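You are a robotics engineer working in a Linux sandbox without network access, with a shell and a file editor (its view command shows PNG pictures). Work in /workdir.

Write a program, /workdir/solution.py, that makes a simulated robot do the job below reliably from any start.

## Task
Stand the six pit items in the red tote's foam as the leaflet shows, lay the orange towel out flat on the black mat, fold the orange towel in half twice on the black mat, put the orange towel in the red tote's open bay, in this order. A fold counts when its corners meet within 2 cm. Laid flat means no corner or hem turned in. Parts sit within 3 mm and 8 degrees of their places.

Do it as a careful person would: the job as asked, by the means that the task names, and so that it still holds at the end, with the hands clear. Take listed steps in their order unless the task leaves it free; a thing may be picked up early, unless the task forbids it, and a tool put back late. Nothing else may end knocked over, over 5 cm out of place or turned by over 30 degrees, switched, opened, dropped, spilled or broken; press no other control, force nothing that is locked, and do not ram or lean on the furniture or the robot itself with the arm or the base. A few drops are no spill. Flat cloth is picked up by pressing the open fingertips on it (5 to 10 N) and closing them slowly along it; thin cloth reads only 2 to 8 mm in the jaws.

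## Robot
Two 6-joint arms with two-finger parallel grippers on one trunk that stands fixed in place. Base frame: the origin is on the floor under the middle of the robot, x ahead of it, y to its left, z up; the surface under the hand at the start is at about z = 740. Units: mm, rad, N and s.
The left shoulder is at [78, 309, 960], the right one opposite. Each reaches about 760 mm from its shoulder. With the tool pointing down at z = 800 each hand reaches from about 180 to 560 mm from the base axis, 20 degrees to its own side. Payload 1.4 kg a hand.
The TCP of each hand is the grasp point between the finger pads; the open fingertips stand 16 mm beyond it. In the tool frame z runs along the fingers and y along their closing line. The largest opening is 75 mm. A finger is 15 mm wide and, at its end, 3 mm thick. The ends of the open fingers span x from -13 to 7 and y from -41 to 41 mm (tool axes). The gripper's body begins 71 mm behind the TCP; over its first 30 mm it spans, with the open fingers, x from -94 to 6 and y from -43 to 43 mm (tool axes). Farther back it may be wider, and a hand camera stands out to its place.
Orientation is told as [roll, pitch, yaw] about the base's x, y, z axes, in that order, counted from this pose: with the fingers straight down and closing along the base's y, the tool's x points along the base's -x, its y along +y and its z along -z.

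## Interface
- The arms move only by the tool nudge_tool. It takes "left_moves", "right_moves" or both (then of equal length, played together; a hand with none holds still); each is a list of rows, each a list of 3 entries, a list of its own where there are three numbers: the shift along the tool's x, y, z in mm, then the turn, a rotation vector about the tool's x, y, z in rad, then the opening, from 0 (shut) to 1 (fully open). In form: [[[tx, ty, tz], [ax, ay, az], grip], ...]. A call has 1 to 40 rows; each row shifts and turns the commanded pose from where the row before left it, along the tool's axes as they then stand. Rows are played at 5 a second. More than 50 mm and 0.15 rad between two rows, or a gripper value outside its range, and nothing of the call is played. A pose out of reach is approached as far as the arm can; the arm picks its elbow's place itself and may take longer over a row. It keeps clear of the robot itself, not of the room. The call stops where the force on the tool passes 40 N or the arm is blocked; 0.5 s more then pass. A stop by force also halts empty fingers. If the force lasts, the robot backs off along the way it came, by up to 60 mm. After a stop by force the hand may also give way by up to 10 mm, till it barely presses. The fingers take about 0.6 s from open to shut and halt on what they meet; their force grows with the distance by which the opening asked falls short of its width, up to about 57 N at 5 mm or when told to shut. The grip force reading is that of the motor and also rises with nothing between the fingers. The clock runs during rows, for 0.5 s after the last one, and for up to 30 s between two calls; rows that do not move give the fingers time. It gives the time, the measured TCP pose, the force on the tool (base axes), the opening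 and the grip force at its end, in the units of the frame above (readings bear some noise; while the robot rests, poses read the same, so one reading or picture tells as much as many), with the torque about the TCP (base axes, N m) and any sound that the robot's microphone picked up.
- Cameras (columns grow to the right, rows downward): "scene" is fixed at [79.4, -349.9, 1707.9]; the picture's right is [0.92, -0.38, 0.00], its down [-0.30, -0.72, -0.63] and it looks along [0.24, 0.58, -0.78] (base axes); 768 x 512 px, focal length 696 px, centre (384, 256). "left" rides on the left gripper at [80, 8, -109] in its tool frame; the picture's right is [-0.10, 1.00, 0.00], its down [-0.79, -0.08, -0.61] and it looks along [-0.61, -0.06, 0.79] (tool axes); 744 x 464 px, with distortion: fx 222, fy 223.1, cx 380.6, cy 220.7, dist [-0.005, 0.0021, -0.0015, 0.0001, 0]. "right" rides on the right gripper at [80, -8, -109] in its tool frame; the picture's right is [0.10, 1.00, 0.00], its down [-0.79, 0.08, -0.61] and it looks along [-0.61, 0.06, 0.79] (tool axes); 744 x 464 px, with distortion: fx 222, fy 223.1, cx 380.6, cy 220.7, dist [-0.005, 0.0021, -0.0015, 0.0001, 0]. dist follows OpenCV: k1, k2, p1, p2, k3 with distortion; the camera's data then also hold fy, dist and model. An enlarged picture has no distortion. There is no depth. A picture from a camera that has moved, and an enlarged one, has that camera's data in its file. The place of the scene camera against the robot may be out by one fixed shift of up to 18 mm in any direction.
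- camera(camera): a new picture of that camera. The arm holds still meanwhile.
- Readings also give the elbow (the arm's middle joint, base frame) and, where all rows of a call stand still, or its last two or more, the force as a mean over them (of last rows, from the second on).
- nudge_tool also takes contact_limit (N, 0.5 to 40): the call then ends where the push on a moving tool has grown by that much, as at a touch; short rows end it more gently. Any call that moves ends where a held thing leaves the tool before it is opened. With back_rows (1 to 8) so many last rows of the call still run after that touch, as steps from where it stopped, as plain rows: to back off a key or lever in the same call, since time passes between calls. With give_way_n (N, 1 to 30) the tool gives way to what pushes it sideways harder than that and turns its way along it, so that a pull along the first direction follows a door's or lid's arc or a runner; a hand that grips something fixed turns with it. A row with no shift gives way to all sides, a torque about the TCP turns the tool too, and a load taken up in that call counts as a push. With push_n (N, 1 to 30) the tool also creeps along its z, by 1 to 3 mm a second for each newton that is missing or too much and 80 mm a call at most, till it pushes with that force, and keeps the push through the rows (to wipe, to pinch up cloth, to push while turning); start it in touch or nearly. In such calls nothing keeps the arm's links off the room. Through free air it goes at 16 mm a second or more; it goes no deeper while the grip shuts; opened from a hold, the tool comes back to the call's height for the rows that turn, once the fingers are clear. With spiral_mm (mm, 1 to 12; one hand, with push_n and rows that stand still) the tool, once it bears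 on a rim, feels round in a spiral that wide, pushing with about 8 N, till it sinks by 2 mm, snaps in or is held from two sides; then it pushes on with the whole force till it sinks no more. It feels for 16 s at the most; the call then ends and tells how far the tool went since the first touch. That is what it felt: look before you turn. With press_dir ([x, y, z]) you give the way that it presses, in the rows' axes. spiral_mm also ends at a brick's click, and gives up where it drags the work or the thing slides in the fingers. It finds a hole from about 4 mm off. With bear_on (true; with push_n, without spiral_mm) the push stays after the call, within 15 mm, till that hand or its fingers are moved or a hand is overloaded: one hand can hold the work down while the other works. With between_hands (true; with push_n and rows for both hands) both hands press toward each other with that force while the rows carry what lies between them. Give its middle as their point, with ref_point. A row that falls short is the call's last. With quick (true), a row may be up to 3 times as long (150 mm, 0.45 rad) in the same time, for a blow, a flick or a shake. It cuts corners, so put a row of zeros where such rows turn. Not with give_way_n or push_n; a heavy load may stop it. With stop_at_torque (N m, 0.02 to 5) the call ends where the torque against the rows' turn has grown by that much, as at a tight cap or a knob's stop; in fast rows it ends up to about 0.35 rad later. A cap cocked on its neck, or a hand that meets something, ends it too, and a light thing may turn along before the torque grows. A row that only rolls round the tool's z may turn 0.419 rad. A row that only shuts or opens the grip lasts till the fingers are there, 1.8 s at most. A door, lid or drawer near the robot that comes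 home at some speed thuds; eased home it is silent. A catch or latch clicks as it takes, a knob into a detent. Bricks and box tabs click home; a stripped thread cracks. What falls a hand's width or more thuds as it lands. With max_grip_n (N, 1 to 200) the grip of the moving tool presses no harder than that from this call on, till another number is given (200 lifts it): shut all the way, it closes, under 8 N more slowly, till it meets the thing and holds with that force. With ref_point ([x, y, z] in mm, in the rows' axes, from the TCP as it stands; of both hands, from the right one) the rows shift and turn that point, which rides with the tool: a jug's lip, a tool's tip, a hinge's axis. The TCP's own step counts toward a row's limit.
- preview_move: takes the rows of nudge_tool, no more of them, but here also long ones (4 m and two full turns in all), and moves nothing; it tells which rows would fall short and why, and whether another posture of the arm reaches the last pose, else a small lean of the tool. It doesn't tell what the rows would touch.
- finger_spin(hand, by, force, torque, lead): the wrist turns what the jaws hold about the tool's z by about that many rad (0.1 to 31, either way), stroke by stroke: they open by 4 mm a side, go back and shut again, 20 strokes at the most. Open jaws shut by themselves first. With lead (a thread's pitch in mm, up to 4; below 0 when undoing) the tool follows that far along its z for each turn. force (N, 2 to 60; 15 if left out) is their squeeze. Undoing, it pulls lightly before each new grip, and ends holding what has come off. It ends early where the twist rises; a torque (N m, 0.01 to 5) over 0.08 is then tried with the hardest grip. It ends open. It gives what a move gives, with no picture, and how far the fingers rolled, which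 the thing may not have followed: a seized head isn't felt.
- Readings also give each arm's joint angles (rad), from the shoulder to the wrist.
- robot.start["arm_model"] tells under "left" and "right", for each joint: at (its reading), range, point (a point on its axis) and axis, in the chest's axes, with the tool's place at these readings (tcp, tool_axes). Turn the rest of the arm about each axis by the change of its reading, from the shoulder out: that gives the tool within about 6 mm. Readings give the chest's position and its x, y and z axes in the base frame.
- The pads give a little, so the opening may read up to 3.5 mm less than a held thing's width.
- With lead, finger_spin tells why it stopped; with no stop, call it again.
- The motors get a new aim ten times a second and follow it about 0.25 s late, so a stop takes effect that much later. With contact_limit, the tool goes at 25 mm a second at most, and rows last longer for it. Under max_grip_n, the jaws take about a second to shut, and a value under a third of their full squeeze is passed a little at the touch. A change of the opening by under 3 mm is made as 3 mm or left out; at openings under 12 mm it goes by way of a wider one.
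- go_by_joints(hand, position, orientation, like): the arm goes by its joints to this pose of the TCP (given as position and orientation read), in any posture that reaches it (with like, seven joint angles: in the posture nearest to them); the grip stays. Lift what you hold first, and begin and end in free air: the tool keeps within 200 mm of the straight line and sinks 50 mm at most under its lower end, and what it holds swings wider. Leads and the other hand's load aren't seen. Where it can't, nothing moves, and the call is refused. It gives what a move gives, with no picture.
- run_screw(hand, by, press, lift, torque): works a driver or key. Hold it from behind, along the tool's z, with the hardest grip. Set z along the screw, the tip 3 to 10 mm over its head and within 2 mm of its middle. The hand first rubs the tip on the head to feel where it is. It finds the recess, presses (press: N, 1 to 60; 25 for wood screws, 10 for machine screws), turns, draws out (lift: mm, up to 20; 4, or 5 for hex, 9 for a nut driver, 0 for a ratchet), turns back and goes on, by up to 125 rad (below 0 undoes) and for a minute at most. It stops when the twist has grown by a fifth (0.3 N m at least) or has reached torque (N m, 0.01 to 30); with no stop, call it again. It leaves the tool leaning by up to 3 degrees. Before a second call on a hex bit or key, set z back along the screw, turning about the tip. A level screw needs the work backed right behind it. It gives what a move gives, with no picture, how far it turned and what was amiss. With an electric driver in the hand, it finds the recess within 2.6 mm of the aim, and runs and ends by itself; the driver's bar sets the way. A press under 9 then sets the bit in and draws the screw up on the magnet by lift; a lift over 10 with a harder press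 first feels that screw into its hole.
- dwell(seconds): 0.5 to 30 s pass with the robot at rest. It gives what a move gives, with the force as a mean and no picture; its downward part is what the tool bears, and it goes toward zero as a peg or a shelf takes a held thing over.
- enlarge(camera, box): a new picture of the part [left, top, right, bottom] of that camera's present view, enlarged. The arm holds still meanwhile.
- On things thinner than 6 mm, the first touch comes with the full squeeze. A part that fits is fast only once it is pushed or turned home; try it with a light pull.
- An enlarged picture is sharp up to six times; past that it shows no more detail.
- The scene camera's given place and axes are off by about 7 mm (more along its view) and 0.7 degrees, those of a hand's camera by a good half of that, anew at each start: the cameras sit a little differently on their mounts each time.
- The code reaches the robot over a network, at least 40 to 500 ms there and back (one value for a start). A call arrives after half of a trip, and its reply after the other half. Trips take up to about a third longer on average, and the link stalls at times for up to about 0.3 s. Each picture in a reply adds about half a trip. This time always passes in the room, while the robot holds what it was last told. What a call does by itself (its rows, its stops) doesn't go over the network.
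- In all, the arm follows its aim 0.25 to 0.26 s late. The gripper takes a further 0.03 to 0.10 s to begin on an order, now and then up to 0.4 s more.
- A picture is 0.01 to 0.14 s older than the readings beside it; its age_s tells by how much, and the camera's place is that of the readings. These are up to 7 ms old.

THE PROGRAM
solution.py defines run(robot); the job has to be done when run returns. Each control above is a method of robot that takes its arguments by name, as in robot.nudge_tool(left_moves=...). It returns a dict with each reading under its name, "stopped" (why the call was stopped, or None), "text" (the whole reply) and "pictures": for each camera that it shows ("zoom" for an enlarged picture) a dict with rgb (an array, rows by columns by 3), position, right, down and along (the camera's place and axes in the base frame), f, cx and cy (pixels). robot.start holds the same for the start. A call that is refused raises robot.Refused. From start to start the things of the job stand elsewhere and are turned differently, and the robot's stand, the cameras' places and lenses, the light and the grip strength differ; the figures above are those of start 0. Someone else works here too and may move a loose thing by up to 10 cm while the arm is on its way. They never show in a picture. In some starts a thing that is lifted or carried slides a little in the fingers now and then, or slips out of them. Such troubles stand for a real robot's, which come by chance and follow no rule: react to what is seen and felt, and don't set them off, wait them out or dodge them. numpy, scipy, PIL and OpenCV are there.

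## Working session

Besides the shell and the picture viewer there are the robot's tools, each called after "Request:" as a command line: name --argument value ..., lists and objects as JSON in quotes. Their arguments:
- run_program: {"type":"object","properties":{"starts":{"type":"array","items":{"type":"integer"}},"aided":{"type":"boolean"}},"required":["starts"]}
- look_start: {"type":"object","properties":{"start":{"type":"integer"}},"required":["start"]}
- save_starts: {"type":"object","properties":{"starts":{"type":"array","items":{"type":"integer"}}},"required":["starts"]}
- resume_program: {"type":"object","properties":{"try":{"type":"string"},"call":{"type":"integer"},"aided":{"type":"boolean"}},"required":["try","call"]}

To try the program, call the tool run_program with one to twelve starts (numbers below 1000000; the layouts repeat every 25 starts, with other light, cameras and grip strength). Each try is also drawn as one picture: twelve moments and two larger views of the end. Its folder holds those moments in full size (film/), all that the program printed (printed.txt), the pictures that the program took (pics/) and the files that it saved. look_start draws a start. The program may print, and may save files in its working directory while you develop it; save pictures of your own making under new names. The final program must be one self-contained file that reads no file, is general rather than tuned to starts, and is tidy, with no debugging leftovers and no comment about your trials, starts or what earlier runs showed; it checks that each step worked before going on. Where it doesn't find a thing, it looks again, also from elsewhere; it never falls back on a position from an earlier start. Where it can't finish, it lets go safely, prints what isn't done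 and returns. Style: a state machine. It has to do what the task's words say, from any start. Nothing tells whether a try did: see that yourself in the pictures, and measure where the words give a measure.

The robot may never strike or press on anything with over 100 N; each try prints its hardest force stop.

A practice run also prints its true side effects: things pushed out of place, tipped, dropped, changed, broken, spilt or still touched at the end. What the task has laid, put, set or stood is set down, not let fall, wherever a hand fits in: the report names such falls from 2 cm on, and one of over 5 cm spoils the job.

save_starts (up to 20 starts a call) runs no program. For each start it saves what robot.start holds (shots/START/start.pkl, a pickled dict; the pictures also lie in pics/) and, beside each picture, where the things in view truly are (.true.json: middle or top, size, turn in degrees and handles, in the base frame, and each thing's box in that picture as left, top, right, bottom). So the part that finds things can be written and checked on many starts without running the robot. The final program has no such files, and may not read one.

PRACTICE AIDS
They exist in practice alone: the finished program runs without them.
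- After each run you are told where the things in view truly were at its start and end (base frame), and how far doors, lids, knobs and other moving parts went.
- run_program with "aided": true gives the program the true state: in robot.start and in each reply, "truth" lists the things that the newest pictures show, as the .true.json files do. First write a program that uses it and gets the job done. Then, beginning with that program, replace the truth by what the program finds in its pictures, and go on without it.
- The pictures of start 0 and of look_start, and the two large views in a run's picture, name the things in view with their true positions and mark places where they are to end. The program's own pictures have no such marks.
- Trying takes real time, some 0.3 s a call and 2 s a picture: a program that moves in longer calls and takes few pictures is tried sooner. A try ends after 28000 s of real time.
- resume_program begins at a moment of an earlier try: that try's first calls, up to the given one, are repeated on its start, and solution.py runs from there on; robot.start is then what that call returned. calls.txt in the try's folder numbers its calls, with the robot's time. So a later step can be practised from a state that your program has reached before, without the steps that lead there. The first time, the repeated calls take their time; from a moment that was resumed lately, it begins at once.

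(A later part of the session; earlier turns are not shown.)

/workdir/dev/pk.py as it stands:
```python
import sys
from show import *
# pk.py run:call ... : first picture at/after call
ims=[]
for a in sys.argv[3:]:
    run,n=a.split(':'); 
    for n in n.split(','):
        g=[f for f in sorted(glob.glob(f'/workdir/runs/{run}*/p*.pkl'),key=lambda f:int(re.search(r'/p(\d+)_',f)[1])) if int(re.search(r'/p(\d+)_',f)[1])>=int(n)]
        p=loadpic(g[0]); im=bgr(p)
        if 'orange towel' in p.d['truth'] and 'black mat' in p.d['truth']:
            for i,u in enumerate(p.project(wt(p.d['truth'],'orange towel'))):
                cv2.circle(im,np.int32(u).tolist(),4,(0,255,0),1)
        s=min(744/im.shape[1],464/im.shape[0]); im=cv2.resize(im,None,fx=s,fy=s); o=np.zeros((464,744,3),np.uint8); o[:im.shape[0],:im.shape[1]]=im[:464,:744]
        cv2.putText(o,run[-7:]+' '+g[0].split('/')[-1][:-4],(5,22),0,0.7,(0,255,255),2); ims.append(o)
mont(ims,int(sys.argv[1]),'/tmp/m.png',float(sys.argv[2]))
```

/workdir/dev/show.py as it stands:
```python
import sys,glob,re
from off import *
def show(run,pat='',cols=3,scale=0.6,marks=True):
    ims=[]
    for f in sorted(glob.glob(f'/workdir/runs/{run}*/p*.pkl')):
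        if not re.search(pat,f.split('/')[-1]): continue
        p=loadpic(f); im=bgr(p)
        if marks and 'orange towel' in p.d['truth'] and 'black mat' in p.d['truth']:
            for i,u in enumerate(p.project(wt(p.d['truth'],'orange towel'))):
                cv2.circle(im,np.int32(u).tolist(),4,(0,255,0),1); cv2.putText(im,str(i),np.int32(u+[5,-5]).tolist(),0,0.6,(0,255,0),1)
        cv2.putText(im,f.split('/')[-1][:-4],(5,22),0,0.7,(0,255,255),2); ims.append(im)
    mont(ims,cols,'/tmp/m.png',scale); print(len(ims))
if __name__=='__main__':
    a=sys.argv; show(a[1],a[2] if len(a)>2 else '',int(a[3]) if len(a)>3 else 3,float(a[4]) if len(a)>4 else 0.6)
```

```bash
cd /workdir/dev; ./T 087_start129 200 | sed -n '/STATE take_hem/,/lower corners/p' | head -30;  ./T 087_start143 200 | sed -n '/STATE take_hem/,$p' | head -110; python3 pk.py 3 0.7 087_start129:563,564,567,570 087_start143:485,486,488,491,500
```

```text
STATE take_hem call 544 real 2730
 corner [-146 -196] true-seen [-1,-1,3]
 corner [-150 193] true-seen [-1,-2,3]
 corner [-146 -195] true-seen [-1,-2,3]
 PINCH right [-130 -171] closing 161.0 lean 30.0 width 4.0 tips [-132 -174 20] true [-11,-32,23]
 corner [-153 188] true-seen [-2,-2,3]
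 PINCH left [-142 166] closing 91.0 lean 24.0 width 3.6 tips [-146 151 27] true [-12,-14,31]
STATE lay_under call 558 real 2767
 LAY l [-110 152 280] [ 75 152 90] at [ 68 134 78] r [-110 -192 280] [ 75 -192 90] at [ 77 -191 101]
STATE find_mates call 562 real 2781
 UNSEEN corner [-10 184] true-seen [70,-50,82] [-59,-17,6]
 UNSEEN corner [ -27 -211] true-seen [90,-7,93] [-23,-15,6]
 UNSEEN corner [-45 189] true-seen [72,-42,69] [-28,-21,4]
 UNSEEN corner [ -62 -189] true-seen [97,-11,62] [12,-37,6]
 UNSEEN corner [-80 194] true-seen [72,-39,67] [0,-24,4]
 UNSEEN corner [ -97 -166] true-seen [99,-14,53] [47,-60,6]
 corner [-81 171] true-seen [39,-11,66] [-2,-1,4]
 UNSEEN corner [-106 -144] true-seen [73,-14,51] [55,-81,5]
 corner [-80 171] true-seen [34,-28,66] [-3,-1,4]
 UNSEEN corner [-105 -120] true-seen [61,-14,55]
 corner [-80 172] true-seen [34,-30,66] [-3,-2,4]
 UNSEEN corner [-105 -97] true-seen [62,-12,50]
 corner [-80 172] true-seen [34,-30,66] [-3,-2,4]
 UNSEEN corner [-105 -74] true-seen [64,-14,40]
Setback: the lower corners are not in sight.
STATE take_hem call 465 real 2019
 corner [-146 -190] true-seen [-5,-1,3]
 corner [-158 194] true-seen [-1,-1,4]
 corner [-147 -191] true-seen [-4,0,3]
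 PINCH right [-132 -169] closing 92.0 lean 24.0 width 4.1 tips [-138 -170 24] true [-25,-1,28]
 corner [-167 176] true-seen [-2,0,6]
 PINCH left [-152 155] closing 92.0 lean 24.0 width 4.1 tips [-155 145 32] true [-18,-10,30]
STATE lay_under call 480 real 2070
 LAY l [-130 166 280] [ 55 166 90] at [ 53 158 87] r [-130 -166 280] [ 55 -166 90] at [ 61 -156 95]
STATE find_mates call 484 real 2084
 UNSEEN corner [-34 198] true-seen [-86,-25,5] [72,-41,85]
 UNSEEN corner [ -36 -198] true-seen [-40,-23,9] [76,43,95]
 UNSEEN corner [-69 197] true-seen [-51,-24,5] [70,-37,60]
 UNSEEN corner [ -71 -182] true-seen [-5,-39,9] [78,35,64]
 UNSEEN corner [-104 196] true-seen [-22,-23,5] [71,-33,62]
 corner [ -73 -224] true-seen [-3,3,9] [46,85,58]
 UNSEEN corner [-98 193] true-seen [-28,-20,5] [33,-41,62]
 corner [ -72 -223] true-seen [-4,2,9] [39,64,73]
 UNSEEN corner [-97 191] true-seen [-29,-18,5] [40,-40,66]
 corner [ -72 -223] true-seen [-4,2,9] [37,63,67]
 UNSEEN corner [-97 189] true-seen [-29,-16,5] [43,-39,63]
 corner [ -72 -223] true-seen [-4,2,9] [39,61,67]
 UNSEEN corner [-97 187] true-seen [-29,-14,5] [43,-38,59]
 corner [ -72 -223] true-seen [-4,2,9] [39,61,67]
Setback: the lower corners are not in sight.
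STATE recover call 505 real 2145
 PINCH left [-39 146] closing 91.0 lean 25.0 width 4.1 tips [-39 146 61] true [-87,27,5] [-15,1,59]
 PINCH right [ -15 -162] closing 93.0 lean 24.0 width 4.1 tips [ -15 -162 63] true [-61,-59,9] [-18,-1,67]
STATE inspect call 513 real 2180
 BOX 0.55 [-20 -20] [401 168] (-75,-228 1.1T) (-110,172 0.0T) (46,178 0.3) (74,-214 2.1)
TOWEL [[-111,173,4],[-81,-222,9],[-24,-176,8],[-29,156,8]] 0.57
 NEAT 0 False cut [10,13,9,8]
STATE choose call 520 real 2192
 corner [ -75 -228] true-seen [-6,6,9] [51,52,8]
 corner [-110 172] true-seen [-1,1,4] [81,-16,8]
 corner [ 74 -214] true-seen [-98,38,8]
 corner [ 46 178] true-seen [-75,-22,8]
STATE take_pair call 520 real 2192
 corner [ -73 -222] true-seen [-8,0,9] [49,46,8]
 PINCH right [ -65 -199] closing 95.0 lean 18.0 width 5.5 tips [ -71 -197 25] true [-24,1,26] [27,14,13]
 corner [-120 152] true-seen [-1,1,4] [82,-8,8]
 corner [-120 151] true-seen [-1,2,4] [82,-7,8]
 PINCH left [-104 131] closing 95.0 lean 24.0 width 4.4 tips [-111 122 29] true [-20,-12,25] [47,13,24]
 SPAN 332.42
TOWEL stretched [[-58,163,408],[-64,-162,415],[-23,-195,205],[-26,192,193]] 0.16
STATE lay_out call 540 real 2250
 LAY l [160 162 265] [-135 162 22] at [-132 164 24] r [ 160 -162 265] [-135 -162 22] at [-129 -155 24]
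STATE inspect call 546 real 2276
 BOX 0.95 [-8 6] [400 283] (-151,-181 0.0T) (-147,197 2.2T) (122,205 0.0T) (124,-195 0.5T)
TOWEL [[-150,196,3],[-152,-183,3],[121,-193,6],[121,204,3]] 0.98
 NEAT 0 True cut [11,9,7,13]
STATE take_hem call 553 real 2288
 corner [-151 -181] true-seen [-1,-2,3]
 corner [-147 197] true-seen [-3,-1,3]
 corner [-149 -184] true-seen [-3,1,3]
 PINCH right [-138 -162] closing 89.0 lean 24.0 width 5.9 tips [-141 -164 24] true [-17,-3,22]
 corner [-159 181] true-seen [-3,1,3]
 PINCH left [-143 160] closing 89.0 lean 24.0 width 5.2 tips [-146 148 33] true [-19,-14,31]
STATE lay_under call 569 real 2334
 LAY l [-130 166 280] [ 55 166 90] at [ 55 160 91] r [-130 -166 280] [ 55 -166 90] at [ 58 -150 100]
STATE find_mates call 573 real 2350
 UNSEEN corner [-35 198] true-seen [74,-40,89] [-59,-5,4]
 UNSEEN corner [ -32 -198] true-seen [76,48,97] [-43,-6,3]
 UNSEEN corner [-70 194] true-seen [76,-34,62] [-24,-1,4]
 UNSEEN corner [ -67 -181] true-seen [83,37,72] [-8,-23,3]
 UNSEEN corner [-105 190] true-seen [75,-31,62] [10,3,4]
 corner [ -75 -204] true-seen [51,75,49] [0,0,3]
 corner [-93 191] true-seen [30,-36,60] [-2,2,4]
 corner [ -74 -204] true-seen [38,56,54] [-1,0,3]
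STATE bring_down call 585 real 2383
 corner [ -74 -204] true-seen [36,55,56] [-1,0,3]
 corner [-91 193] true-seen [43,-38,68] [-4,0,4]
 corner [ -74 -204] true-seen [14,54,46] [-1,0,3]
 corner [-93 193] true-seen [16,-38,36] [-2,0,4]
STATE check_folds call 594 real 2406
 BOX 0.47 [-21 -5] [402 141] (-75,-196 1.4T) (-94,190 12.9T) (39,199 0.0) (61,-203 1.0)
TOWEL [[-92,183,9],[-81,-185,8],[-75,-204,3],[-95,193,3]] 0.51
 GAP survey pairs [[-6,19,5],[3,-10,6]] at [ -75 -204 3]
 corner [ -75 -196] true-seen [-6,11,8] [0,-8,3]
 corner [-94 190] true-seen [2,-7,9] [-1,3,3]
 NEAT 1 True cut [15,9,1,2]
STATE take_end call 601 real 2418
 corner [ -75 -196] true-seen [-6,11,8] [0,-8,3]
 corner [-94 190] true-seen [2,-7,9] [-1,3,3]
 PINCH left [ -31 -174] closing 93.0 lean 24.0 width 6.3 tips [ -35 -171 27] true [-46,-17,30] [-39,-17,13]
STATE carry_over call 609 real 2436
 corner [-97 182] true-seen [1,-3,9] [-1,4,3]
 corner [-97 183] true-seen [1,-4,9] [13,-101,89] [-1,3,3]
 corner [-98 184] true-seen [2,-5,9] [13,-68,56] [22,-83,43] [0,2,3]
STATE check_folds call 620 real 2473
 BOX 0.24 [-25 100] [193 144] (-94,1 0.0) (-97,193 9.4T) (44,177 2.3) (47,5 0.0)
TOWEL [[-95,196,9],[-92,192,21],[-93,180,23],[-98,197,3]] 0.27
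 GAP survey 17 [[3,-1,6],[6,-5,18],[5,-17,20]] at [-98 197 3]
 corner [-94 1] true-seen
 corner [-97 193] true-seen [2,3,9] [5,-1,21] [4,-13,23] [-1,4,3]
 NEAT 2 True cut [1,2,5,13]
STATE take_ridge call 626 real 2482
 PINCH right [-23 19] closing 92.0 lean 6.0 width 7.0 tips [-28 -8 34] true
STATE draw_into_bay call 639 real 2506
STATE check_bay call 644 real 2528
 BOX 0.24 [ 54 -373] [208 142] (-20,-470 0.0) (2,-265 11.7T) (107,-480 2.6)
TOWEL [[-1,-270,30],[-1,-281,26],[-16,-301,24],[-4,-268,25]] 0.28
 GAP survey 35 [[12,33,1],[15,20,2],[15,31,6]] at [ -16 -301 24]
The pit kit is packed.
```

View /tmp/m.png

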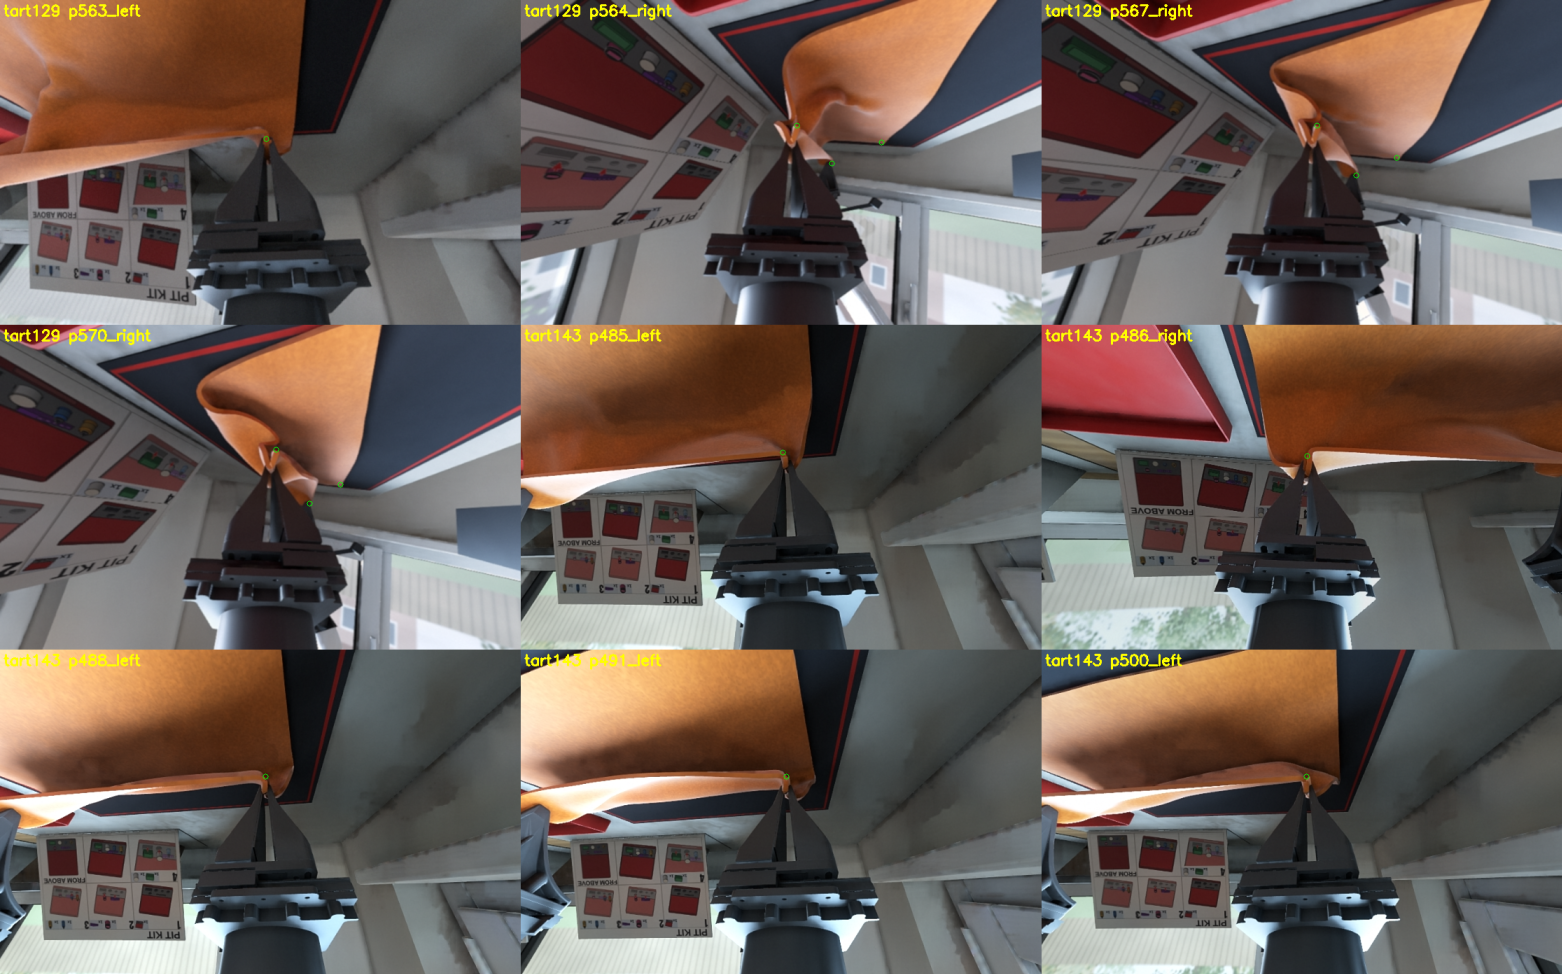

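```bash
cd /workdir/dev; for f in $(grep -l "STATE check_bay" ../runs/*/log.txt); do r=$(basename $(dirname $f)); echo == $r; ./T $r 160 | grep -B8 -A12 "STATE take_ridge" | grep "BOX\|TOWEL\|GAP\|PINCH\|Setb" | tail -8; done 2>&1 | cut -c1-150 | tail -90
```

```text
== 081_start93
 BOX 0.23 [-16 86] [200 139] (-88,-12 0.0) (-80,185 6.0T) (57,178 0.0) (52,-8 0.6)
TOWEL [[-80,185,29],[-84,160,10],[-82,178,3],[-81,168,40]] 0.26
 GAP survey 25 [[-2,-18,7],[2,7,26],[1,-10,37]] at [-82 178 3]
 PINCH right [-19 7] closing 88.0 lean 6.0 width 8.1 tips [-22 -17 34] true
 BOX 0.23 [ 31 -385] [205 141] (-24,-490 9.2) (-34,-288 2.1T) (99,-284 0.8) (105,-466 1.8)
TOWEL [[-41,-288,28],[-44,-303,13],[-44,-298,5],[-43,-302,26]] 0.26
 GAP survey 15 [[0,-5,8],[1,-4,21],[3,10,23]] at [ -44 -298 5]
== 081_start96
 BOX 0.24 [-27 86] [208 143] (-92,-22 0.0) (-97,186 2.3T) (37,182 0.1) (45,-3 0.1)
TOWEL [[-100,187,20],[-96,154,9],[-91,173,3],[-103,161,26]] 0.28
 GAP survey 33 [[-5,-19,6],[-9,14,17],[-12,-12,23]] at [-91 173 3]
 PINCH right [-23 1] closing 93.0 lean 3.0 width 9.0 tips [-26 -20 23] true
 BOX 0.24 [ 26 -380] [207 149] (-44,-483 0.1) (-40,-277 2.4T) (102,-284 1.6) (91,-477 0.8)
TOWEL [[-43,-277,22],[-41,-297,12],[-35,-283,5],[-49,-301,28]] 0.28
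 GAP survey 24 [[-6,-14,7],[-8,6,17],[-14,-18,23]] at [ -35 -283 5]
== 082_start93
 BOX 0.22 [-33 88] [195 139] (-101,-7 0.0) (-98,187 8.8T) (41,180 0.7) (33,-2 0.0)
TOWEL [[-99,173,27],[-88,187,3],[-94,181,8],[-99,187,23]] 0.27
 GAP survey 17 [[-6,-6,5],[-11,0,20],[-11,-14,24]] at [-88 187 3]
 PINCH right [-37 9] closing 88.0 lean 6.0 width 8.1 tips [-39 -16 21] true
TOWEL [-313 222 240] [ 34 -481 104] bend [[0 0 0]] [[-45,-302,28],[-32,-289,5],[-35,-290,11],[-43,-287,24]] 0.27
 BOX 0.22 [ 29 -384] [198 136] (-25,-485 0.0) (-40,-287 2.6T) (97,-287 1.2) (99,-469 1.1)
TOWEL [[-45,-302,28],[-32,-289,5],[-35,-290,11],[-43,-287,24]] 0.27
 GAP survey 18 [[-3,-1,6],[-11,2,19],[-13,-13,23]] at [ -32 -289 5]
== 084_start100
 BOX 0.23 [-2 53] [198 140] (-70,-46 1.2) (-67,149 0.0T) (69,150 0.3) (65,-41 1.4)
TOWEL [[-68,149,19],[-68,149,6],[-73,143,3],[-70,148,25]] 0.26
 GAP survey 7 [[5,6,3],[5,6,16],[3,5,22]] at [-73 143 3]
 PINCH right [ -2 -30] closing 90.0 lean 12.0 width 7.3 tips [ -0 -48 59] true
 BOX 0.22 [ 38 -376] [197 140] (-23,-477 1.1) (-35,-314 4.6) (-30,-283 3.1T) (115,-282 3.2) (111,-461 0.5)
TOWEL [[-30,-281,21],[-33,-281,9],[-36,-287,5],[-33,-286,25]] 0.26
 GAP survey 8 [[3,6,4],[6,6,16],[3,1,20]] at [ -36 -287 5]
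== 084_start102
 BOX 0.23 [ 10 118] [201 140] (-67,25 0.0) (-48,222 2.9T) (90,204 0.0) (67,18 0.3)
TOWEL [[-45,216,27],[-51,217,3],[-51,222,8],[-44,225,21]] 0.27
 GAP survey 10 [[0,5,5],[7,8,18],[6,-1,24]] at [-51 217 3]
 PINCH right [ 1 35] closing 84.0 lean 0.0 width 9.0 tips [-1 10 22] true
 BOX 0.24 [ 40 -381] [203 143] (-30,-482 0.1) (-26,-280 1.6T) (116,-284 0.4) (108,-476 1.4)
TOWEL [[-26,-288,27],[-30,-287,5],[-29,-281,10],[-24,-278,20]] 0.28
 GAP survey 10 [[1,6,5],[6,9,15],[4,-1,22]] at [ -30 -287 5]
== 084_start112
 BOX 0.24 [-35 85] [202 143] (-101,-19 1.1) (-108,185 7.0T) (32,170 1.9) (40,3 1.3)
TOWEL [[-106,166,24],[-103,184,8],[-110,180,4],[-106,162,29]] 0.27
 GAP survey 22 [[7,4,4],[4,-14,20],[4,-18,25]] at [-110 180 4]
 PINCH right [-32 3] closing 93.0 lean 6.0 width 8.0 tips [-32 -21 26] true
 BOX 0.25 [ 36 -389] [199 149] (-32,-492 9.0) (-39,-294 1.9T) (99,-300 1.5) (114,-470 1.7)
TOWEL [[-38,-305,21],[-35,-286,10],[-40,-289,5],[-39,-309,26]] 0.28
 GAP survey 23 [[5,3,5],[2,-16,16],[1,-20,21]] at [ -40 -289 5]
== 084_start113
Setback: the right hand does not hold the towel.
 BOX 0.24 [-102 108] [202 145] (-174,8 16.1) (-169,206 16.4T) (-24,208 1.7) (-42,13 2.4)
TOWEL [[-172,200,3],[-167,204,25],[-166,210,15],[-170,206,8]] 0.28
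 GAP survey 11 [[2,6,5],[6,10,12],[5,4,22]] at [-172 200 3]
 PINCH right [-104 26] closing 88.0 lean 0.0 width 3.1 tips [-100 -20 38] true
 BOX 0.25 [ 55 -356] [201 145] (-8,-459 0.8) (-20,-260 0.6T) (123,-253 0.5) (128,-445 2.2)
TOWEL [[-21,-266,5],[-19,-264,25],[-17,-257,21],[-20,-260,10]] 0.27
 GAP survey 9 [[1,6,5],[4,9,16],[2,2,20]] at [ -21 -266 5]
== 084_start114
 BOX 0.23 [-29 92] [200 141] (-98,-9 0.0) (-100,187 0.9T) (42,187 0.0) (39,-1 0.8)
TOWEL [[-95,183,3],[-100,182,23],[-97,190,16],[-98,186,9]] 0.27
 GAP survey 8 [[-3,3,6],[-2,7,13],[-5,-1,20]] at [-95 183 3]
 PINCH right [-29 8] closing 90.0 lean 0.0 width 7.6 tips [-33 -17 27] true
 BOX 0.16 [ 37 -389] [204 138] (-38,-487 1.8) (-37,-456 4.7) (-12,-292 5.3) (112,-296 0.0) (98,-486 3.9)
TOWEL [[-25,-288,5],[-34,-298,24],[-27,-285,17],[-27,-285,11]] 0.27
 GAP survey 14 [[-2,3,6],[-2,3,12],[-9,-10,19]] at [ -25 -288 5]
== 084_start121
 BOX 0.23 [-13 93] [205 143] (-81,-12 0.0) (-75,193 10.0T) (57,183 0.3) (58,1 0.4)
TOWEL [[-80,194,21],[-84,171,11],[-86,181,3],[-86,177,24]] 0.26
 GAP survey 23 [[2,-10,8],[6,13,18],[0,-4,21]] at [-86 181 3]
 PINCH right [-10 12] closing 92.0 lean 3.0 width 8.9 tips [-12 -14 22] true
 BOX 0.18 [ 30 -387] [204 144] (-46,-428 10.4) (-39,-296 4.5T) (-27,-280 4.0T) (115,-297 0.6) (86,-484 2.4)
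TOWEL [[-27,-280,24],[-32,-293,14],[-34,-290,5],[-36,-297,24]] 0.26
 GAP survey 19 [[2,-3,9],[7,10,19],[-2,-7,19]] at [ -34 -290 5]
== 087_start126
 BOX 0.23 [-1 87] [195 140] (-66,-14 0.0) (-70,181 3.3T) (66,178 0.0) (75,-6 0.4)
TOWEL [[-70,172,26],[-70,173,3],[-69,176,9],[-71,181,23]] 0.27
 GAP survey 9 [[1,3,6],[-1,8,20],[0,-1,23]] at [-70 173 3]
 PINCH right [3 5] closing 92.0 lean 0.0 width 9.3 tips [ 1 -22 23] true
 BOX 0.25 [ 40 -383] [205 143] (-35,-481 0.4) (-19,-276 1.1T) (120,-285 1.5) (106,-483 0.4)
TOWEL [[-23,-293,27],[-18,-282,6],[-17,-280,11],[-20,-279,25]] 0.27
 GAP survey 14 [[1,2,5],[-2,3,19],[-5,-11,21]] at [ -18 -282 6]
== 087_start143
 BOX 0.24 [-25 100] [193 144] (-94,1 0.0) (-97,193 9.4T) (44,177 2.3) (47,5 0.0)
TOWEL [[-95,196,9],[-92,192,21],[-93,180,23],[-98,197,3]] 0.27
 GAP survey 17 [[3,-1,6],[6,-5,18],[5,-17,20]] at [-98 197 3]
 PINCH right [-23 19] closing 92.0 lean 6.0 width 7.0 tips [-28 -8 34] true
 BOX 0.24 [ 54 -373] [208 142] (-20,-470 0.0) (2,-265 11.7T) (107,-480 2.6)
TOWEL [[-1,-270,30],[-1,-281,26],[-16,-301,24],[-4,-268,25]] 0.28
 GAP survey 35 [[12,33,1],[15,20,2],[15,31,6]] at [ -16 -301 24]
```

```bash
cd /workdir/dev; for f in $(grep -l "STATE take_hem" ../runs/0[78]*/log.txt); do r=$(basename $(dirname $f)); echo -n "$r: "; ./T $r 160 | sed -n '/STATE take_hem/,/STATE lay_under/p' | grep PINCH | sed -E 's/ PINCH (.)[a-z]* (\[[^]]*\]) closing ([-0-9]*)\.0 lean ([-0-9]*).*/\1\2 \3 \4;/' | tr '\n' ' ' | cut -c1-200; echo; done | grep -v "^$"; python3 pk.py 3 0.7 087_start143:641,646,648,650
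```

```text
074_start26: r[-130 -163] 91 -0; l[-144 163] 91 -0; 
075_start51: r[-130 -174] 91 -0; l[-144 151] 91 -0; 
075_start53: r[-133 -177] 88 -0; l[-139 147] 88 -0; r[-148 -164] 88 -0; l[-145 159] 88 -0; 
075_start62: r[-134 -172] 92 24; l[-149 152] 92 24; 
075_start64: r[-135 -170] 90 18; l[-147 156] 90 12; 
075_start70: r[ 74 216] -177 48; l[-140 194] 53 36; l[-148 -85] 89 30; r[ 52 -171] 159 24; l[-131 -180] 46 36; r[ 78 -176] -174 24; l[-167 182] 128 18; r[ 87 -153] 128 -0; r[ -66 -150] 91 24; l[ -6 263] 100 48; r[
075_start72: r[-128 -177] 92 6; l[-145 147] 92 -0; r[-134 -161] 89 -0; l[-142 165] 89 -0; 
079_start53: r[-131 -176] 88 -0; l[-139 146] 88 -0; 
080_start53: r[-131 -176] 88 -0; l[-137 148] 88 -0; 
081_start76: r[-131 -174] 91 -0; l[-146 151] 91 -0; 
081_start79: r[ -81 -214] -95 -18; l[-125 114] 95 24; r[ -77 -209] 133 30; l[-121 125] 93 24; 
081_start85: r[-136 -172] -152 30; l[-135 166] 88 24; 
081_start88: l[-163 136] 93 30; r[-158 -201] 93 18; l[-131 156] 88 24; r[-149 -166] 88 24; 
081_start90: 
081_start93: r[-140 -174] 89 24; l[-145 152] 89 24; r[-137 -178] 90 24; l[-143 150] 90 24; r[-132 -164] 90 24; l[-136 160] 90 30; 
081_start95: l[-126 178] 89 24; r[-136 -159] 89 6; 
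081_start96: r[-132 -169] 90 24; l[-146 154] 90 18; 
082_start93: r[-139 -174] 89 24; l[-133 156] 89 24; 
084_start100: r[-140 -184] 49 -18; l[-143 145] 89 24; 
084_start102: r[-131 -175] 90 6; l[-139 153] 90 -0; 
084_start106: l[-151 140] 91 24; r[-157 -193] -89 -18; l[-146 134] 91 24; r[-155 -203] -89 -18; l[-141 145] 89 24; r[-152 -192] -91 -18; 
084_start107: r[-138 -172] 91 -0; l[-153 155] 91 -0; 
084_start109: l[-146 143] 92 24; r[-145 -192] -88 -18; 
084_start112: r[-132 -170] 90 24; l[-139 154] 90 30; 
084_start113: l[-150 164] 95 24; r[-125 -164] 95 24; 
084_start114: r[-147 -168] 88 18; l[-149 155] 88 12; 
084_start115: r[-144 -173] 88 -6; l[-131 163] 88 -6; 
084_start121: r[-139 -156] 89 18; l[-142 166] 89 18; 
087_start126: r[-133 -168] 91 -0; l[-144 158] 91 -0; 
087_start129: r[-130 -171] 161 30; l[-142 166] 91 24; 
087_start138: l[-147 134] 90 24; r[-150 -200] 90 24; 
087_start140: r[-133 -156] 91 -0; l[-140 179] 91 -0; 
087_start143: r[-132 -169] 92 24; l[-152 155] 92 24; r[-138 -162] 89 24; l[-143 160] 89 24; 
087_start145: l[-132 162] 93 24; r[-125 -170] 93 6; 
```

View /tmp/m.png

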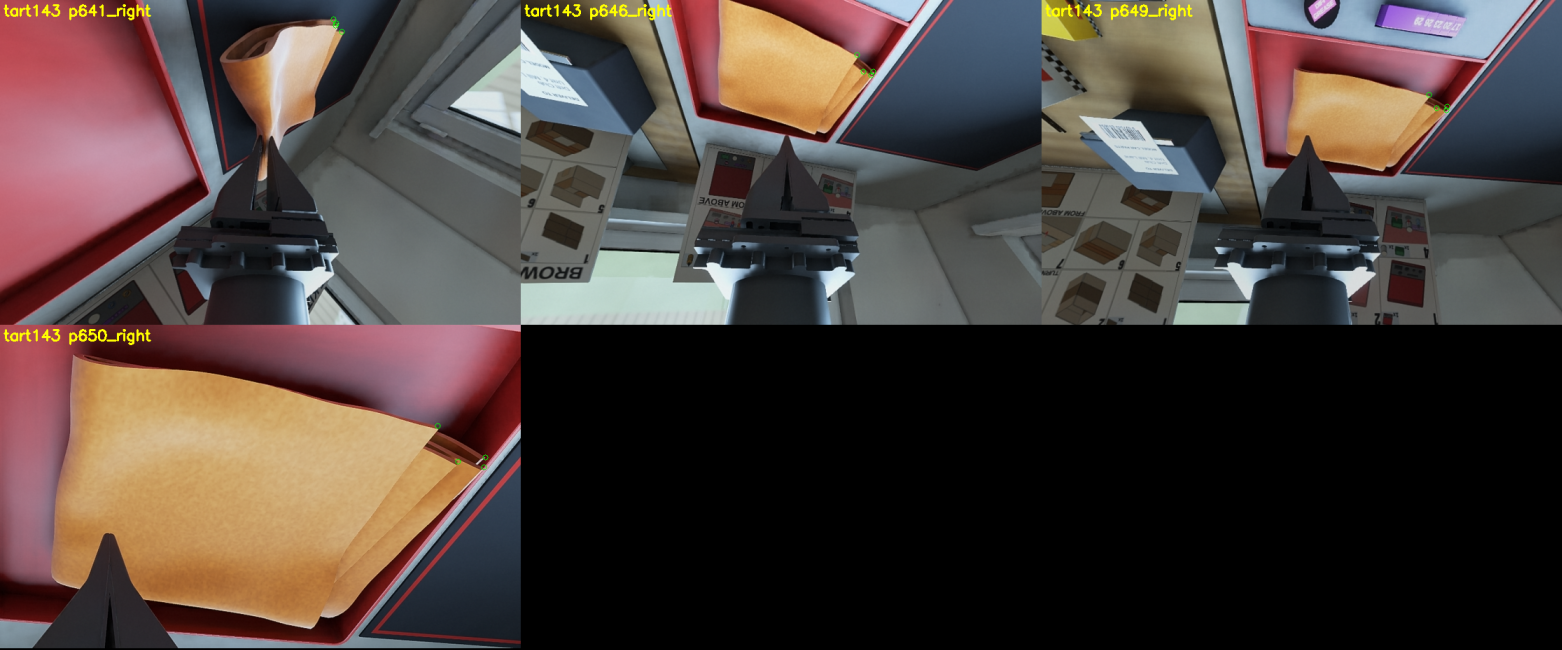

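```bash
cd /workdir/dev; sed -n '/STATE take_ridge/,/STATE check_bay/p' ../runs/087_start143/log.txt | grep -v "fix " | cut -c1-190; sed -n '/STATE take_ridge/,/STATE check_bay/p' ../runs/087_start126/log.txt | grep -v "fix " | cut -c1-190; ls ../runs/087_start143/ | grep -v "^p[0-9]" ; ls ../runs/087_start143/film
```

```text
STATE take_ridge   call 626 real 2482
  [627] nudge_tool lx10 p[217.7, 389.9, 1004.6] F[0.6, 1.3, 2.9] w0.0 g40.9 quick=False t=1022.2 real=2.6  
  [628] nudge_tool rx17 p[496.8, 137.2, 900.7] F[3.4, 3.2, 1.2] w55.1 g0.1 quick=False t=1026.6 real=2.3  
  [629] camera camera=right t=None real=1.2  
  [630] nudge_tool rx6 p[508.8, 158.7, 835.5] F[-4.5, -2.5, 1.6] w55.1 g0.1  t=1029.3 real=1.4  
  [631] camera camera=right t=None real=1.7  
  [632] nudge_tool rx4 p[510.5, 156.6, 811.9] F[-1.5, -0.4, 2.0] w55.1 g0.1  t=1031.0 real=0.8  
  [633] nudge_tool rx2 p[509.3, 154.5, 805.0] F[1.9, 1.2, 0.1] w55.1 g0.2  t=1032.1 real=0.5  
  [634] nudge_tool rx2 p[508.1, 153.8, 803.4] F[-0.5, -0.3, 0.3] w55.1 g0.0  t=1033.1 real=0.5  
  [635] nudge_tool rx6 p[505.4, 154.3, 784.5] F[0.4, 0.6, -0.3] w54.8 g0.1 contact_limit=12 t=1035.2 real=0.9 stopped in row 6 (right hand): the force on the tool changed by as much as was a
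  [636] nudge_tool rx2 p[505.9, 154.2, 785.0] F[6.2, 3.3, -1.7] w54.8 g0.0 contact_limit=6.0 t=1036.4 real=0.9 stopped in row 2 (right hand): the force on the tool changed by as much as was 
  [637] nudge_tool rx7 p[505.4, 182.6, 791.3] F[-7.9, -6.4, 2.4] w55.1 g0.0 contact_limit=20 t=1038.4 real=1.8  
  [638] nudge_tool rx11 p[508.4, 175.0, 775.9] F[-1.7, -1.7, 2.1] w7.4 g14.7  t=1041.3 real=4.6  
  [639] nudge_tool rx4 p[501.7, 149.3, 790.5] F[5.1, 3.8, -3.1] w7.0 g14.0  t=1042.7 real=2.5  
  PINCH right [-23.  19.] closing 92.0 lean 6.0 width 7.0 tips [-28.  -8.  34.] true
STATE draw_into_bay   call 639 real 2506
  [640] nudge_tool rx17 p[579.9, -54.6, 818.8] F[5.4, 0.5, -1.4] w7.0 g12.7 quick=False t=1046.9 real=7.1  
  [641] camera camera=right t=None real=1.5  
  [642] nudge_tool rx20 p[581.4, -309.7, 776.3] F[9.6, -2.8, -1.1] w6.7 g11.2 quick=False t=1052.0 real=9.2  
  [643] nudge_tool rx8 p[586.7, -330.6, 865.0] F[-3.4, 0.7, 0.3] w42.2 g0.1  t=1054.2 real=3.6  
  [644] nudge_tool rx4 p[578.8, -334.9, 869.1] F[8.7, -2.7, 0.2] w42.2 g0.1 quick=False t=1055.7 real=0.6  
STATE check_bay   call 644 real 2528
STATE take_ridge   call 462 real 2120
  [463] nudge_tool lx8 p[208.5, 390.2, 996.5] F[0.6, -0.8, 1.3] w0.0 g40.1 quick=False t=836.4 real=1.9  
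  [464] nudge_tool rx16 p[437.7, 110.1, 889.9] F[-3.8, -2.5, 0.3] w54.6 g0.0 quick=False t=840.4 real=1.6  
  [465] camera camera=right t=None real=1.5  
  [466] nudge_tool rx6 p[440.7, 136.2, 831.2] F[-0.2, 0.0, 0.4] w54.6 g0.1  t=843.1 real=1.2  
  [467] camera camera=right t=None real=1.4  
  [468] nudge_tool rx4 p[442.5, 134.4, 809.5] F[0.3, 1.7, 0.6] w54.6 g0.1  t=845.2 real=0.7  
  [469] nudge_tool rx2 p[439.4, 132.3, 802.7] F[0.2, 0.6, 0.7] w54.6 g0.2  t=846.3 real=0.5  
  [470] nudge_tool rx5 p[437.6, 131.4, 783.3] F[-5.5, -4.2, 3.7] w54.6 g0.1 contact_limit=12 t=848.1 real=0.8  
  [471] nudge_tool rx7 p[445.0, 156.6, 784.0] F[-2.2, -4.1, 3.1] w54.6 g0.2 contact_limit=20 t=850.2 real=1.7  
  [472] nudge_tool rx11 p[442.3, 155.5, 768.3] F[0.4, 0.4, 3.0] w9.6 g54.7  t=853.7 real=6.0  
  [473] nudge_tool rx4 p[435.3, 127.2, 779.6] F[3.5, 4.0, -3.3] w9.3 g55.1  t=855.2 real=2.7  
  PINCH right [3. 5.] closing 92.0 lean 0.0 width 9.3 tips [  1. -22.  23.] true
STATE draw_into_bay   call 473 real 2143
  [474] nudge_tool rx15 p[478.6, -55.0, 818.7] F[3.2, 1.0, -1.9] w9.3 g55.0 quick=False t=859.0 real=6.9  
  [475] camera camera=right t=None real=1.5  
  [476] nudge_tool rx20 p[478.6, -307.6, 778.2] F[7.8, -2.3, -1.4] w9.3 g54.8 quick=False t=864.4 real=10.5  
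  [477] nudge_tool rx8 p[476.9, -326.5, 853.1] F[3.8, -1.4, -1.2] w42.0 g0.1  t=866.7 real=4.9  
  [478] nudge_tool rx3 p[476.0, -332.2, 872.1] F[1.5, -1.3, -0.1] w42.0 g0.1 quick=False t=868.1 real=0.7  
STATE check_bay   call 478 real 2168
calls.txt
film
film.png
log.txt
pics
printed.txt
solution.py
00_0s.png
01_33s.png
02_81s.png
03_117s.png
04_192s.png
05_272s.png
06_436s.png
07_572s.png
08_687s.png
09_784s.png
10_932s.png
11_1061s.png
```

```bash
cd /workdir/dev; ./V 087_start125 087_start126 087_start129 087_start134 087_start140 087_start142 087_start143 | cut -c1-210
```

```text
==== 087_start125
 0.23 [ 19 106] [214 189] (-73,83 11.8T) (27,224 2.4) (-8,-18 0.8) trail 
 0.41 [21 27] [399 174] (-113,-107 0.9) (15,209 0.2T) (117,22 3.2T) (-3,-171 1.3T) take_pair  SPAN 353.38 lay_out 
 0.35 [-82 3] [399 153] (-160,-169 0.2) (-159,196 2.4T) (-14,24 0.0T) (-19,-198 0.0T) take_pair  SPAN 341.72 lay_out 
 0.35 [-85 4] [390 145] (-149,199 2.0T) (-11,11 0.2T) (-57,-1 1.6) (-29,-194 0.0T) trail 
 0.45 [-15 -67] [416 182] (-150,47 1.3) (27,21 0.0T) (131,-98 1.0) trail 
 0.53 [ 5 -26] [445 180] (-136,-203 10.3T) (98,178 0.9T) trail 
 0.58 [ -8 -22] [465 185] (104,186 1.7T) take_pair  SPAN 389.52 draw_out 
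 0.82 [ 83 -62] [438 328] (-144,-14 0.0T) (234,-220 2.1) (100,-311 0.0T) take_pair  SPAN 312.75 lay_out 
 0.87 [6 2] [398 279] (-148,187 0.4T) (124,211 1.5T) (140,-186 0.0T) trail 
 0.43 [-43 2] [369 230] (99,163 10.8T) (18,-197 2.5T) take_pair  SPAN 295.52 draw_out 
 0.88 [ 63 -51] [400 277] (-58,-240 0.0T) (-41,148 0.4T) (205,138 0.7T) (194,-243 0.0T) take_pair  SPAN 331.05 lay_out 
 0.92 [-16 5] [398 282] (-165,-186 0.3T) (-150,200 1.3T) (123,199 0.7T) (98,-199 0.0T) take_pair  SPAN 340.67 lay_out 
 0.91 [-16 5] [394 279] (114,-190 8.4T) (-158,-183 0.0T) (-152,199 1.0T) (121,200 0.5T) take_pair  SPAN 344.28 lay_out 
 0.92 [-20 9] [396 283] (101,-191 2.9T) (-170,-180 0.0T) (-153,204 1.2T) (124,202 0.7T) take_pair  SPAN 352.27 lay_out 
 0.91 [-20 10] [390 280] (-161,-171 0.1) (-147,213 1.1T) (128,197 0.3T) take_pair  SPAN 348.35 lay_out 
 0.91 [-19 7] [391 280] (-161,-174 0.2) (-146,208 1.0T) (128,195 0.4T) (99,-172 2.8) take_pair  SPAN 337.46 draw_out 
 0.94 [ 49 -61] [409 279] (-60,-258 0.4T) (-106,125 0.0T) (169,154 1.8T) (200,-239 0.2T) (63,-257 1.1) take_pair  SPAN 335.4 lay_out 
 0.94 [-11 9] [399 284] (-161,-183 0.1T) (-146,204 1.2T) (129,205 1.2T) (110,-195 0.0T) Not done: fold the towel; fold the towel again; put the towel in the bay. 
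==== 087_start126
 0.23 [ 33 108] [202 193] (-1,-18 1.4) (-93,148 24.9T) (41,225 1.6) (99,209 8.8T) trail 
 0.37 [ 0 -5] [146 369] (-110,-160 0.0T) (-173,-60 1.4) (51,138 0.5T) (93,-19 1.8T) take_pair  SPAN 354.98 draw_out 
 0.61 [119 74] [378 276] (-73,-57 0.0T) (52,184 0.0T) (231,144 0.8T) (185,-147 0.0T) take_pair  SPAN 457.43 draw_out 
 0.51 [22 13] [493 206] (-78,-74 0.0T) (-78,59 0.0T) (100,263 15.8T) take_pair  SPAN 206.32 draw_out 
 0.76 [44 55] [283 353] (-113,-87 0.0T) (-133,193 0.0T) take_pair  SPAN 324.86 draw_out 
 0.68 [ 23 -14] [366 282] (-60,200 0.0T) (202,103 0.1T) trail 
 0.43 [ 20 -66] [164 453] (-128,-260 0.8T) (-158,-95 0.0T) (148,124 2.0T) take_pair  SPAN 315.9 lay_out 
 0.96 [-7 -0] [396 284] (-145,-190 0.0T) (-151,195 2.2T) (124,197 0.0T) (119,-197 0.4T) take_hem lay_under find_mates bring_down check_folds 
 0.48 [ 8 -13] [407 142] (-46,-210 4.7T) (-66,184 2.6T) (66,190 0.4) (90,-211 2.8)  GAP survey pairs [[-4,18,7],[1,1,6]] at [ -44 -213 4] take_end carry_over check_folds 
 0.23 [-1 87] [195 140] (-66,-14 0.0) (-70,181 3.3T) (66,178 0.0) (75,-6 0.4)  GAP survey 9 [[1,3,6],[-1,8,20],[0,-1,23]] at [-70 173 3] take_ridge draw_into_bay check_bay 
 0.25 [ 40 -383] [205 143] (-35,-481 0.4) (-19,-276 1.1T) (120,-285 1.5) (106,-483 0.4)  GAP survey 14 [[1,2,5],[-2,3,19],[-5,-11,21]] at [ -18 -282 6] The pit kit is packed. 
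==== 087_start129
 0.23 [ 19 107] [214 190] (-73,83 8.1T) (-94,148 6.8T) (26,223 2.2) (-8,-18 0.8) trail 
 0.41 [12 32] [392 172] (-106,-94 0.7) (22,191 0.0T) (109,22 17.0T) (-43,-169 0.0T) take_pair  SPAN 328.41 draw_out 
 0.60 [ 49 -19] [390 271] (-110,-161 0.0T) (107,152 1.8T) (156,-218 2.4T) take_pair  SPAN 450.22 draw_out 
 0.53 [122 5] [413 246] (-67,-77 0.0T) take_pair  SPAN 205.89 draw_out 
 0.59 [ 33 -127] [252 375] (-20,-223 0.1T) (-159,-11 0.0T) (194,-0 1.3) take_pair  SPAN 241.95 draw_out 
 0.31 [140 -81] [347 177] (105,29 0.0T) trail 
 0.40 [18 -9] [395 155] (-83,-187 2.2) (-9,153 5.9T) take_pair  SPAN 274.0 draw_out 
 0.41 [109 -53] [372 187] (102,-239 2.6T) trail 
 0.40 [31 -4] [396 143] (-49,-189 1.9T) trail 
 0.42 [ 20 -16] [402 151] (-37,-209 0.2) (57,-207 0.0T) take_pair  SPAN 386.96 draw_out 
 0.84 [ 37 -63] [408 282] (-116,130 0.0T) take_pair  SPAN 472.79 draw_out 
 0.57 [ 55 -11] [471 220] (-62,-100 0.0T) (-29,99 0.2T) (123,221 3.9T) (177,205 1.1) take_pair  SPAN 196.46 draw_out 
 0.87 [ 35 -103] [279 409] (-177,-224 0.4T) (-148,52 0.1T) (199,3 1.9) take_pair  SPAN 336.37 draw_out 
 0.74 [ 47 -28] [395 246] (-39,-224 0.0T) (-58,170 0.0T) (173,-191 2.7) (130,-228 10.6T) take_pair  SPAN 329.63 lay_out 
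 0.96 [-13 -5] [400 282] (-146,-196 0.0T) (-150,193 0.9T) (125,195 1.0T) (109,-204 0.4T) take_hem lay_under find_mates Setback: the lower corners are not in sight. recover 
 0.43 [ -0 -17] [406 154] (-83,164 0.0T) (-41,182 2.2T) (68,188 2.4) trail 
 0.43 [36 -2] [420 150] (-122,-145 10.5T) (174,157 1.4) (-33,-210 1.2) take_pair  SPAN 280.9 draw_out 
 0.55 [ 59 -31] [405 240] (-88,-161 0.0T) (117,155 1.0) (141,-252 2.0) take_pair  SPAN 327.69 Not done: lay the towel flat; fold the towel; fold the towel again; put the towel in the bay. 
==== 087_start134
 0.24 [ 21 109] [213 192] (-72,81 8.9T) (-94,144 4.6T) (25,223 1.3) (94,119 2.4) trail Setback: the towel is not in sight. recover Setback: the towel is not in sight. recover Setback: the towel is not in sight.
==== 087_start140
Setback: the towel clings to the fingers. recover Setback: the left hand does not hold the towel. recover Setback: the towel clings to the fingers. recover Setback: the right hand does not hold the towel. recov
 0.24 [-2 90] [205 193] (-37,-38 0.7) (-126,130 23.3T) (7,210 0.5) (62,195 11.9T) trail 
 0.41 [ 38 -39] [217 347] (-92,-180 0.0T) (-97,24 0.0T) (-19,53 1.2) trail 
 0.68 [ 9 -54] [271 393] (-107,-222 2.7) (133,128 0.8T) (127,33 2.0) take_pair  SPAN 409.74 draw_out 
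 0.64 [170 23] [459 264] (-27,-144 0.0T) (220,-230 0.8) take_pair  SPAN 379.19 draw_out 
 0.77 [ 33 -22] [406 248] (-137,-174 0.0T) (-16,204 0.0T) take_pair  SPAN 333.17 lay_out 
 0.95 [-9 -0] [399 284] (-147,-190 0.0T) (-154,193 0.9T) (112,201 0.2T) (126,-197 0.0T) take_pair  SPAN 332.95 lay_out 
 0.97 [-11 7] [398 283] (-147,-184 0.3T) (-155,199 1.3T) (113,208 0.5T) (127,-188 0.0T) take_hem lay_under Setback: the right hand does not hold the towel. recover 
 0.38 [-27 101] [250 271] (37,-55 0.0T) (-178,95 0.4T) (8,180 0.8T) (22,200 1.2) take_pair  SPAN 205.66 draw_out 
 0.66 [52 13] [270 370] (-130,-71 0.0T) take_pair  SPAN 306.63 draw_out 
 0.72 [ 93 -24] [344 302] (-95,-92 2.2) (55,194 0.0T) take_pair  SPAN 255.75 draw_out 
 0.60 [ 134 -119] [378 221] (82,-308 5.3T) (64,-256 1.9) (20,36 0.0T) take_pair  SPAN 423.22 draw_out 
 0.54 [99 1] [509 221] (116,-254 1.3T) (-14,98 0.0T) take_pair  SPAN 197.41 draw_out 
 0.66 [ 23 -133] [248 372] (-159,-260 0.0T) (-151,-66 2.1) take_pair  SPAN 428.13 draw_out 
 0.52 [25 48] [451 236] (-105,-23 0.3T) (134,264 0.7T) take_pair  SPAN 218.36 draw_out 
 0.76 [45 77] [278 361] (-149,-26 0.3T) (-61,230 0.0T) (231,195 2.5) take_pair  SPAN 312.81 draw_out 
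 0.65 [ 60 -20] [375 252] (-77,-140 0.3) (4,185 0.0T) (199,133 0.7) (223,114 1.9) take_pair  SPAN 262.36 Not done: lay the towel flat; fold the towel; fold the towel again; put the towel in the bay. 
==== 087_start142
 0.22 [23 94] [201 192] (-11,-29 0.9) (-72,72 9.2T) (-100,132 22.3T) (-40,178 2.7) (30,209 0.6) (91,195 7.6T) trail 
 0.45 [ 19 -11] [195 408] (-84,-198 0.0T) (145,138 2.5) (187,112 1.0T) take_pair  SPAN 289.89 draw_out 
 0.72 [ 92 134] [277 399] (-150,122 0.0T) (192,-81 0.5T) trail 
 0.46 [ 17 -44] [429 183] (-87,-245 2.3T) (-49,21 0.0T) (149,127 1.2) trail 
 0.44 [ 6 -50] [440 164] (-160,-122 0.0T) (36,93 2.9) trail 
 0.40 [ 40 -68] [166 429] (-100,-239 0.0) trail 
 0.52 [ 27 -22] [172 416] (-99,-202 3.7T) (-128,-51 1.9T) (162,154 0.5T) take_pair  SPAN 313.07 draw_out 
 0.66 [ 75 -84] [408 234] (-26,111 0.0T) (184,110 2.6) (209,102 1.6) (142,-241 2.2) take_pair  SPAN 280.53 draw_out 
 0.66 [ 44 -55] [385 244] (62,-254 4.0T) (-79,-170 0.0) (-90,-112 1.4) (-19,156 0.0T) (199,102 2.1) take_pair  SPAN 292.59 lay_out 
 0.82 [-5 -2] [335 289] (-147,-166 0.0) (-143,165 0.2T) (127,166 0.0T) (141,-171 1.7) take_pair  SPAN 286.14 lay_out 
 0.82 [-15 6] [341 288] (-153,-163 0.0) (-142,176 1.0T) (119,173 0.0T) (132,-163 1.2) take_pair  SPAN 274.83 lay_out 
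 0.81 [-12 2] [336 288] (-149,-166 0.0) (-147,171 0.7T) (116,168 0.0T) (133,-167 1.8) take_pair  SPAN 426.58 draw_out 
 0.56 [ 73 -40] [383 277] (-118,79 0.0T) (134,182 1.6T) take_pair  SPAN 295.18 lay_out 
 0.82 [-17 3] [349 293] (-151,-173 0.7) (-162,-147 1.8) (-149,177 0.0T) (120,178 1.0T) take_pair  SPAN 273.9 draw_out 
 0.59 [ 54 -54] [350 223] (-56,-165 2.0) (-10,134 0.0T) (188,87 2.6) take_pair  SPAN 237.57 draw_out 
 0.56 [ 125 -145] [342 248] (66,-318 9.5T) (-19,-5 0.0T) (194,-292 1.6) trail 
 0.41 [ 36 -61] [447 150] (-73,-259 1.0) (-115,-146 7.3T) (33,67 0.2) (138,138 4.3T) trail 
 0.45 [ 67 -15] [404 168] (-62,-175 0.1T) (79,127 9.2T) (122,183 0.0T) take_pair  SPAN 471.34 Not done: lay the towel flat; fold the towel; fold the towel again; put the towel in the bay. 
==== 087_start143
 0.23 [-30 103] [205 193] (-68,-19 0.3) (-126,89 12.6T) (-151,147 20.3T) (-16,220 0.5) (41,204 9.9T) trail 
 0.40 [-36 14] [393 153] (-103,-174 0.0T) (-171,-106 1.1) (-22,156 8.7T) take_pair  SPAN 349.6 draw_out 
 0.69 [66 35] [392 280] (157,-186 0.6T) (-111,-116 0.0T) (32,155 0.3T) (183,58 1.0) take_pair  SPAN 317.76 draw_out 
 0.63 [34 48] [396 242] (-114,-114 0.0T) (22,252 1.4T) trail 
 0.63 [ 19 -47] [419 255] (-105,-223 0.4T) (82,187 1.0) take_pair  SPAN 444.09 draw_out 
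 0.72 [ 73 -16] [417 313] (-149,-72 0.0T) (60,240 0.4) take_pair  SPAN 319.93 lay_out 
 0.95 [-12 3] [398 282] (-145,-188 2.0T) (-159,195 0.0T) (112,206 0.0T) (115,-188 2.2T) take_pair  SPAN 316.45 lay_out 
 0.96 [-12 3] [398 282] (-146,-190 1.3T) (-158,194 0.0T) (114,206 0.0T) (117,-189 2.2T) take_hem lay_under find_mates Setback: the lower corners are not in sight. recover 
 0.55 [-20 -20] [401 168] (-75,-228 1.1T) (-110,172 0.0T) (46,178 0.3) (74,-214 2.1) take_pair  SPAN 332.42 lay_out 
 0.95 [-8 6] [400 283] (-151,-181 0.0T) (-147,197 2.2T) (122,205 0.0T) (124,-195 0.5T) take_hem lay_under find_mates bring_down check_folds 
 0.47 [-21 -5] [402 141] (-75,-196 1.4T) (-94,190 12.9T) (39,199 0.0) (61,-203 1.0)  GAP survey pairs [[-6,19,5],[3,-10,6]] at [ -75 -204 3] take_end carry_over check_folds 
 0.24 [-25 100] [193 144] (-94,1 0.0) (-97,193 9.4T) (44,177 2.3) (47,5 0.0)  GAP survey 17 [[3,-1,6],[6,-5,18],[5,-17,20]] at [-98 197 3] take_ridge draw_into_bay check_bay 
 0.24 [ 54 -373] [208 142] (-20,-470 0.0) (2,-265 11.7T) (107,-480 2.6)  GAP survey 35 [[12,33,1],[15,20,2],[15,31,6]] at [ -16 -301 24] The pit kit is packed. 
```

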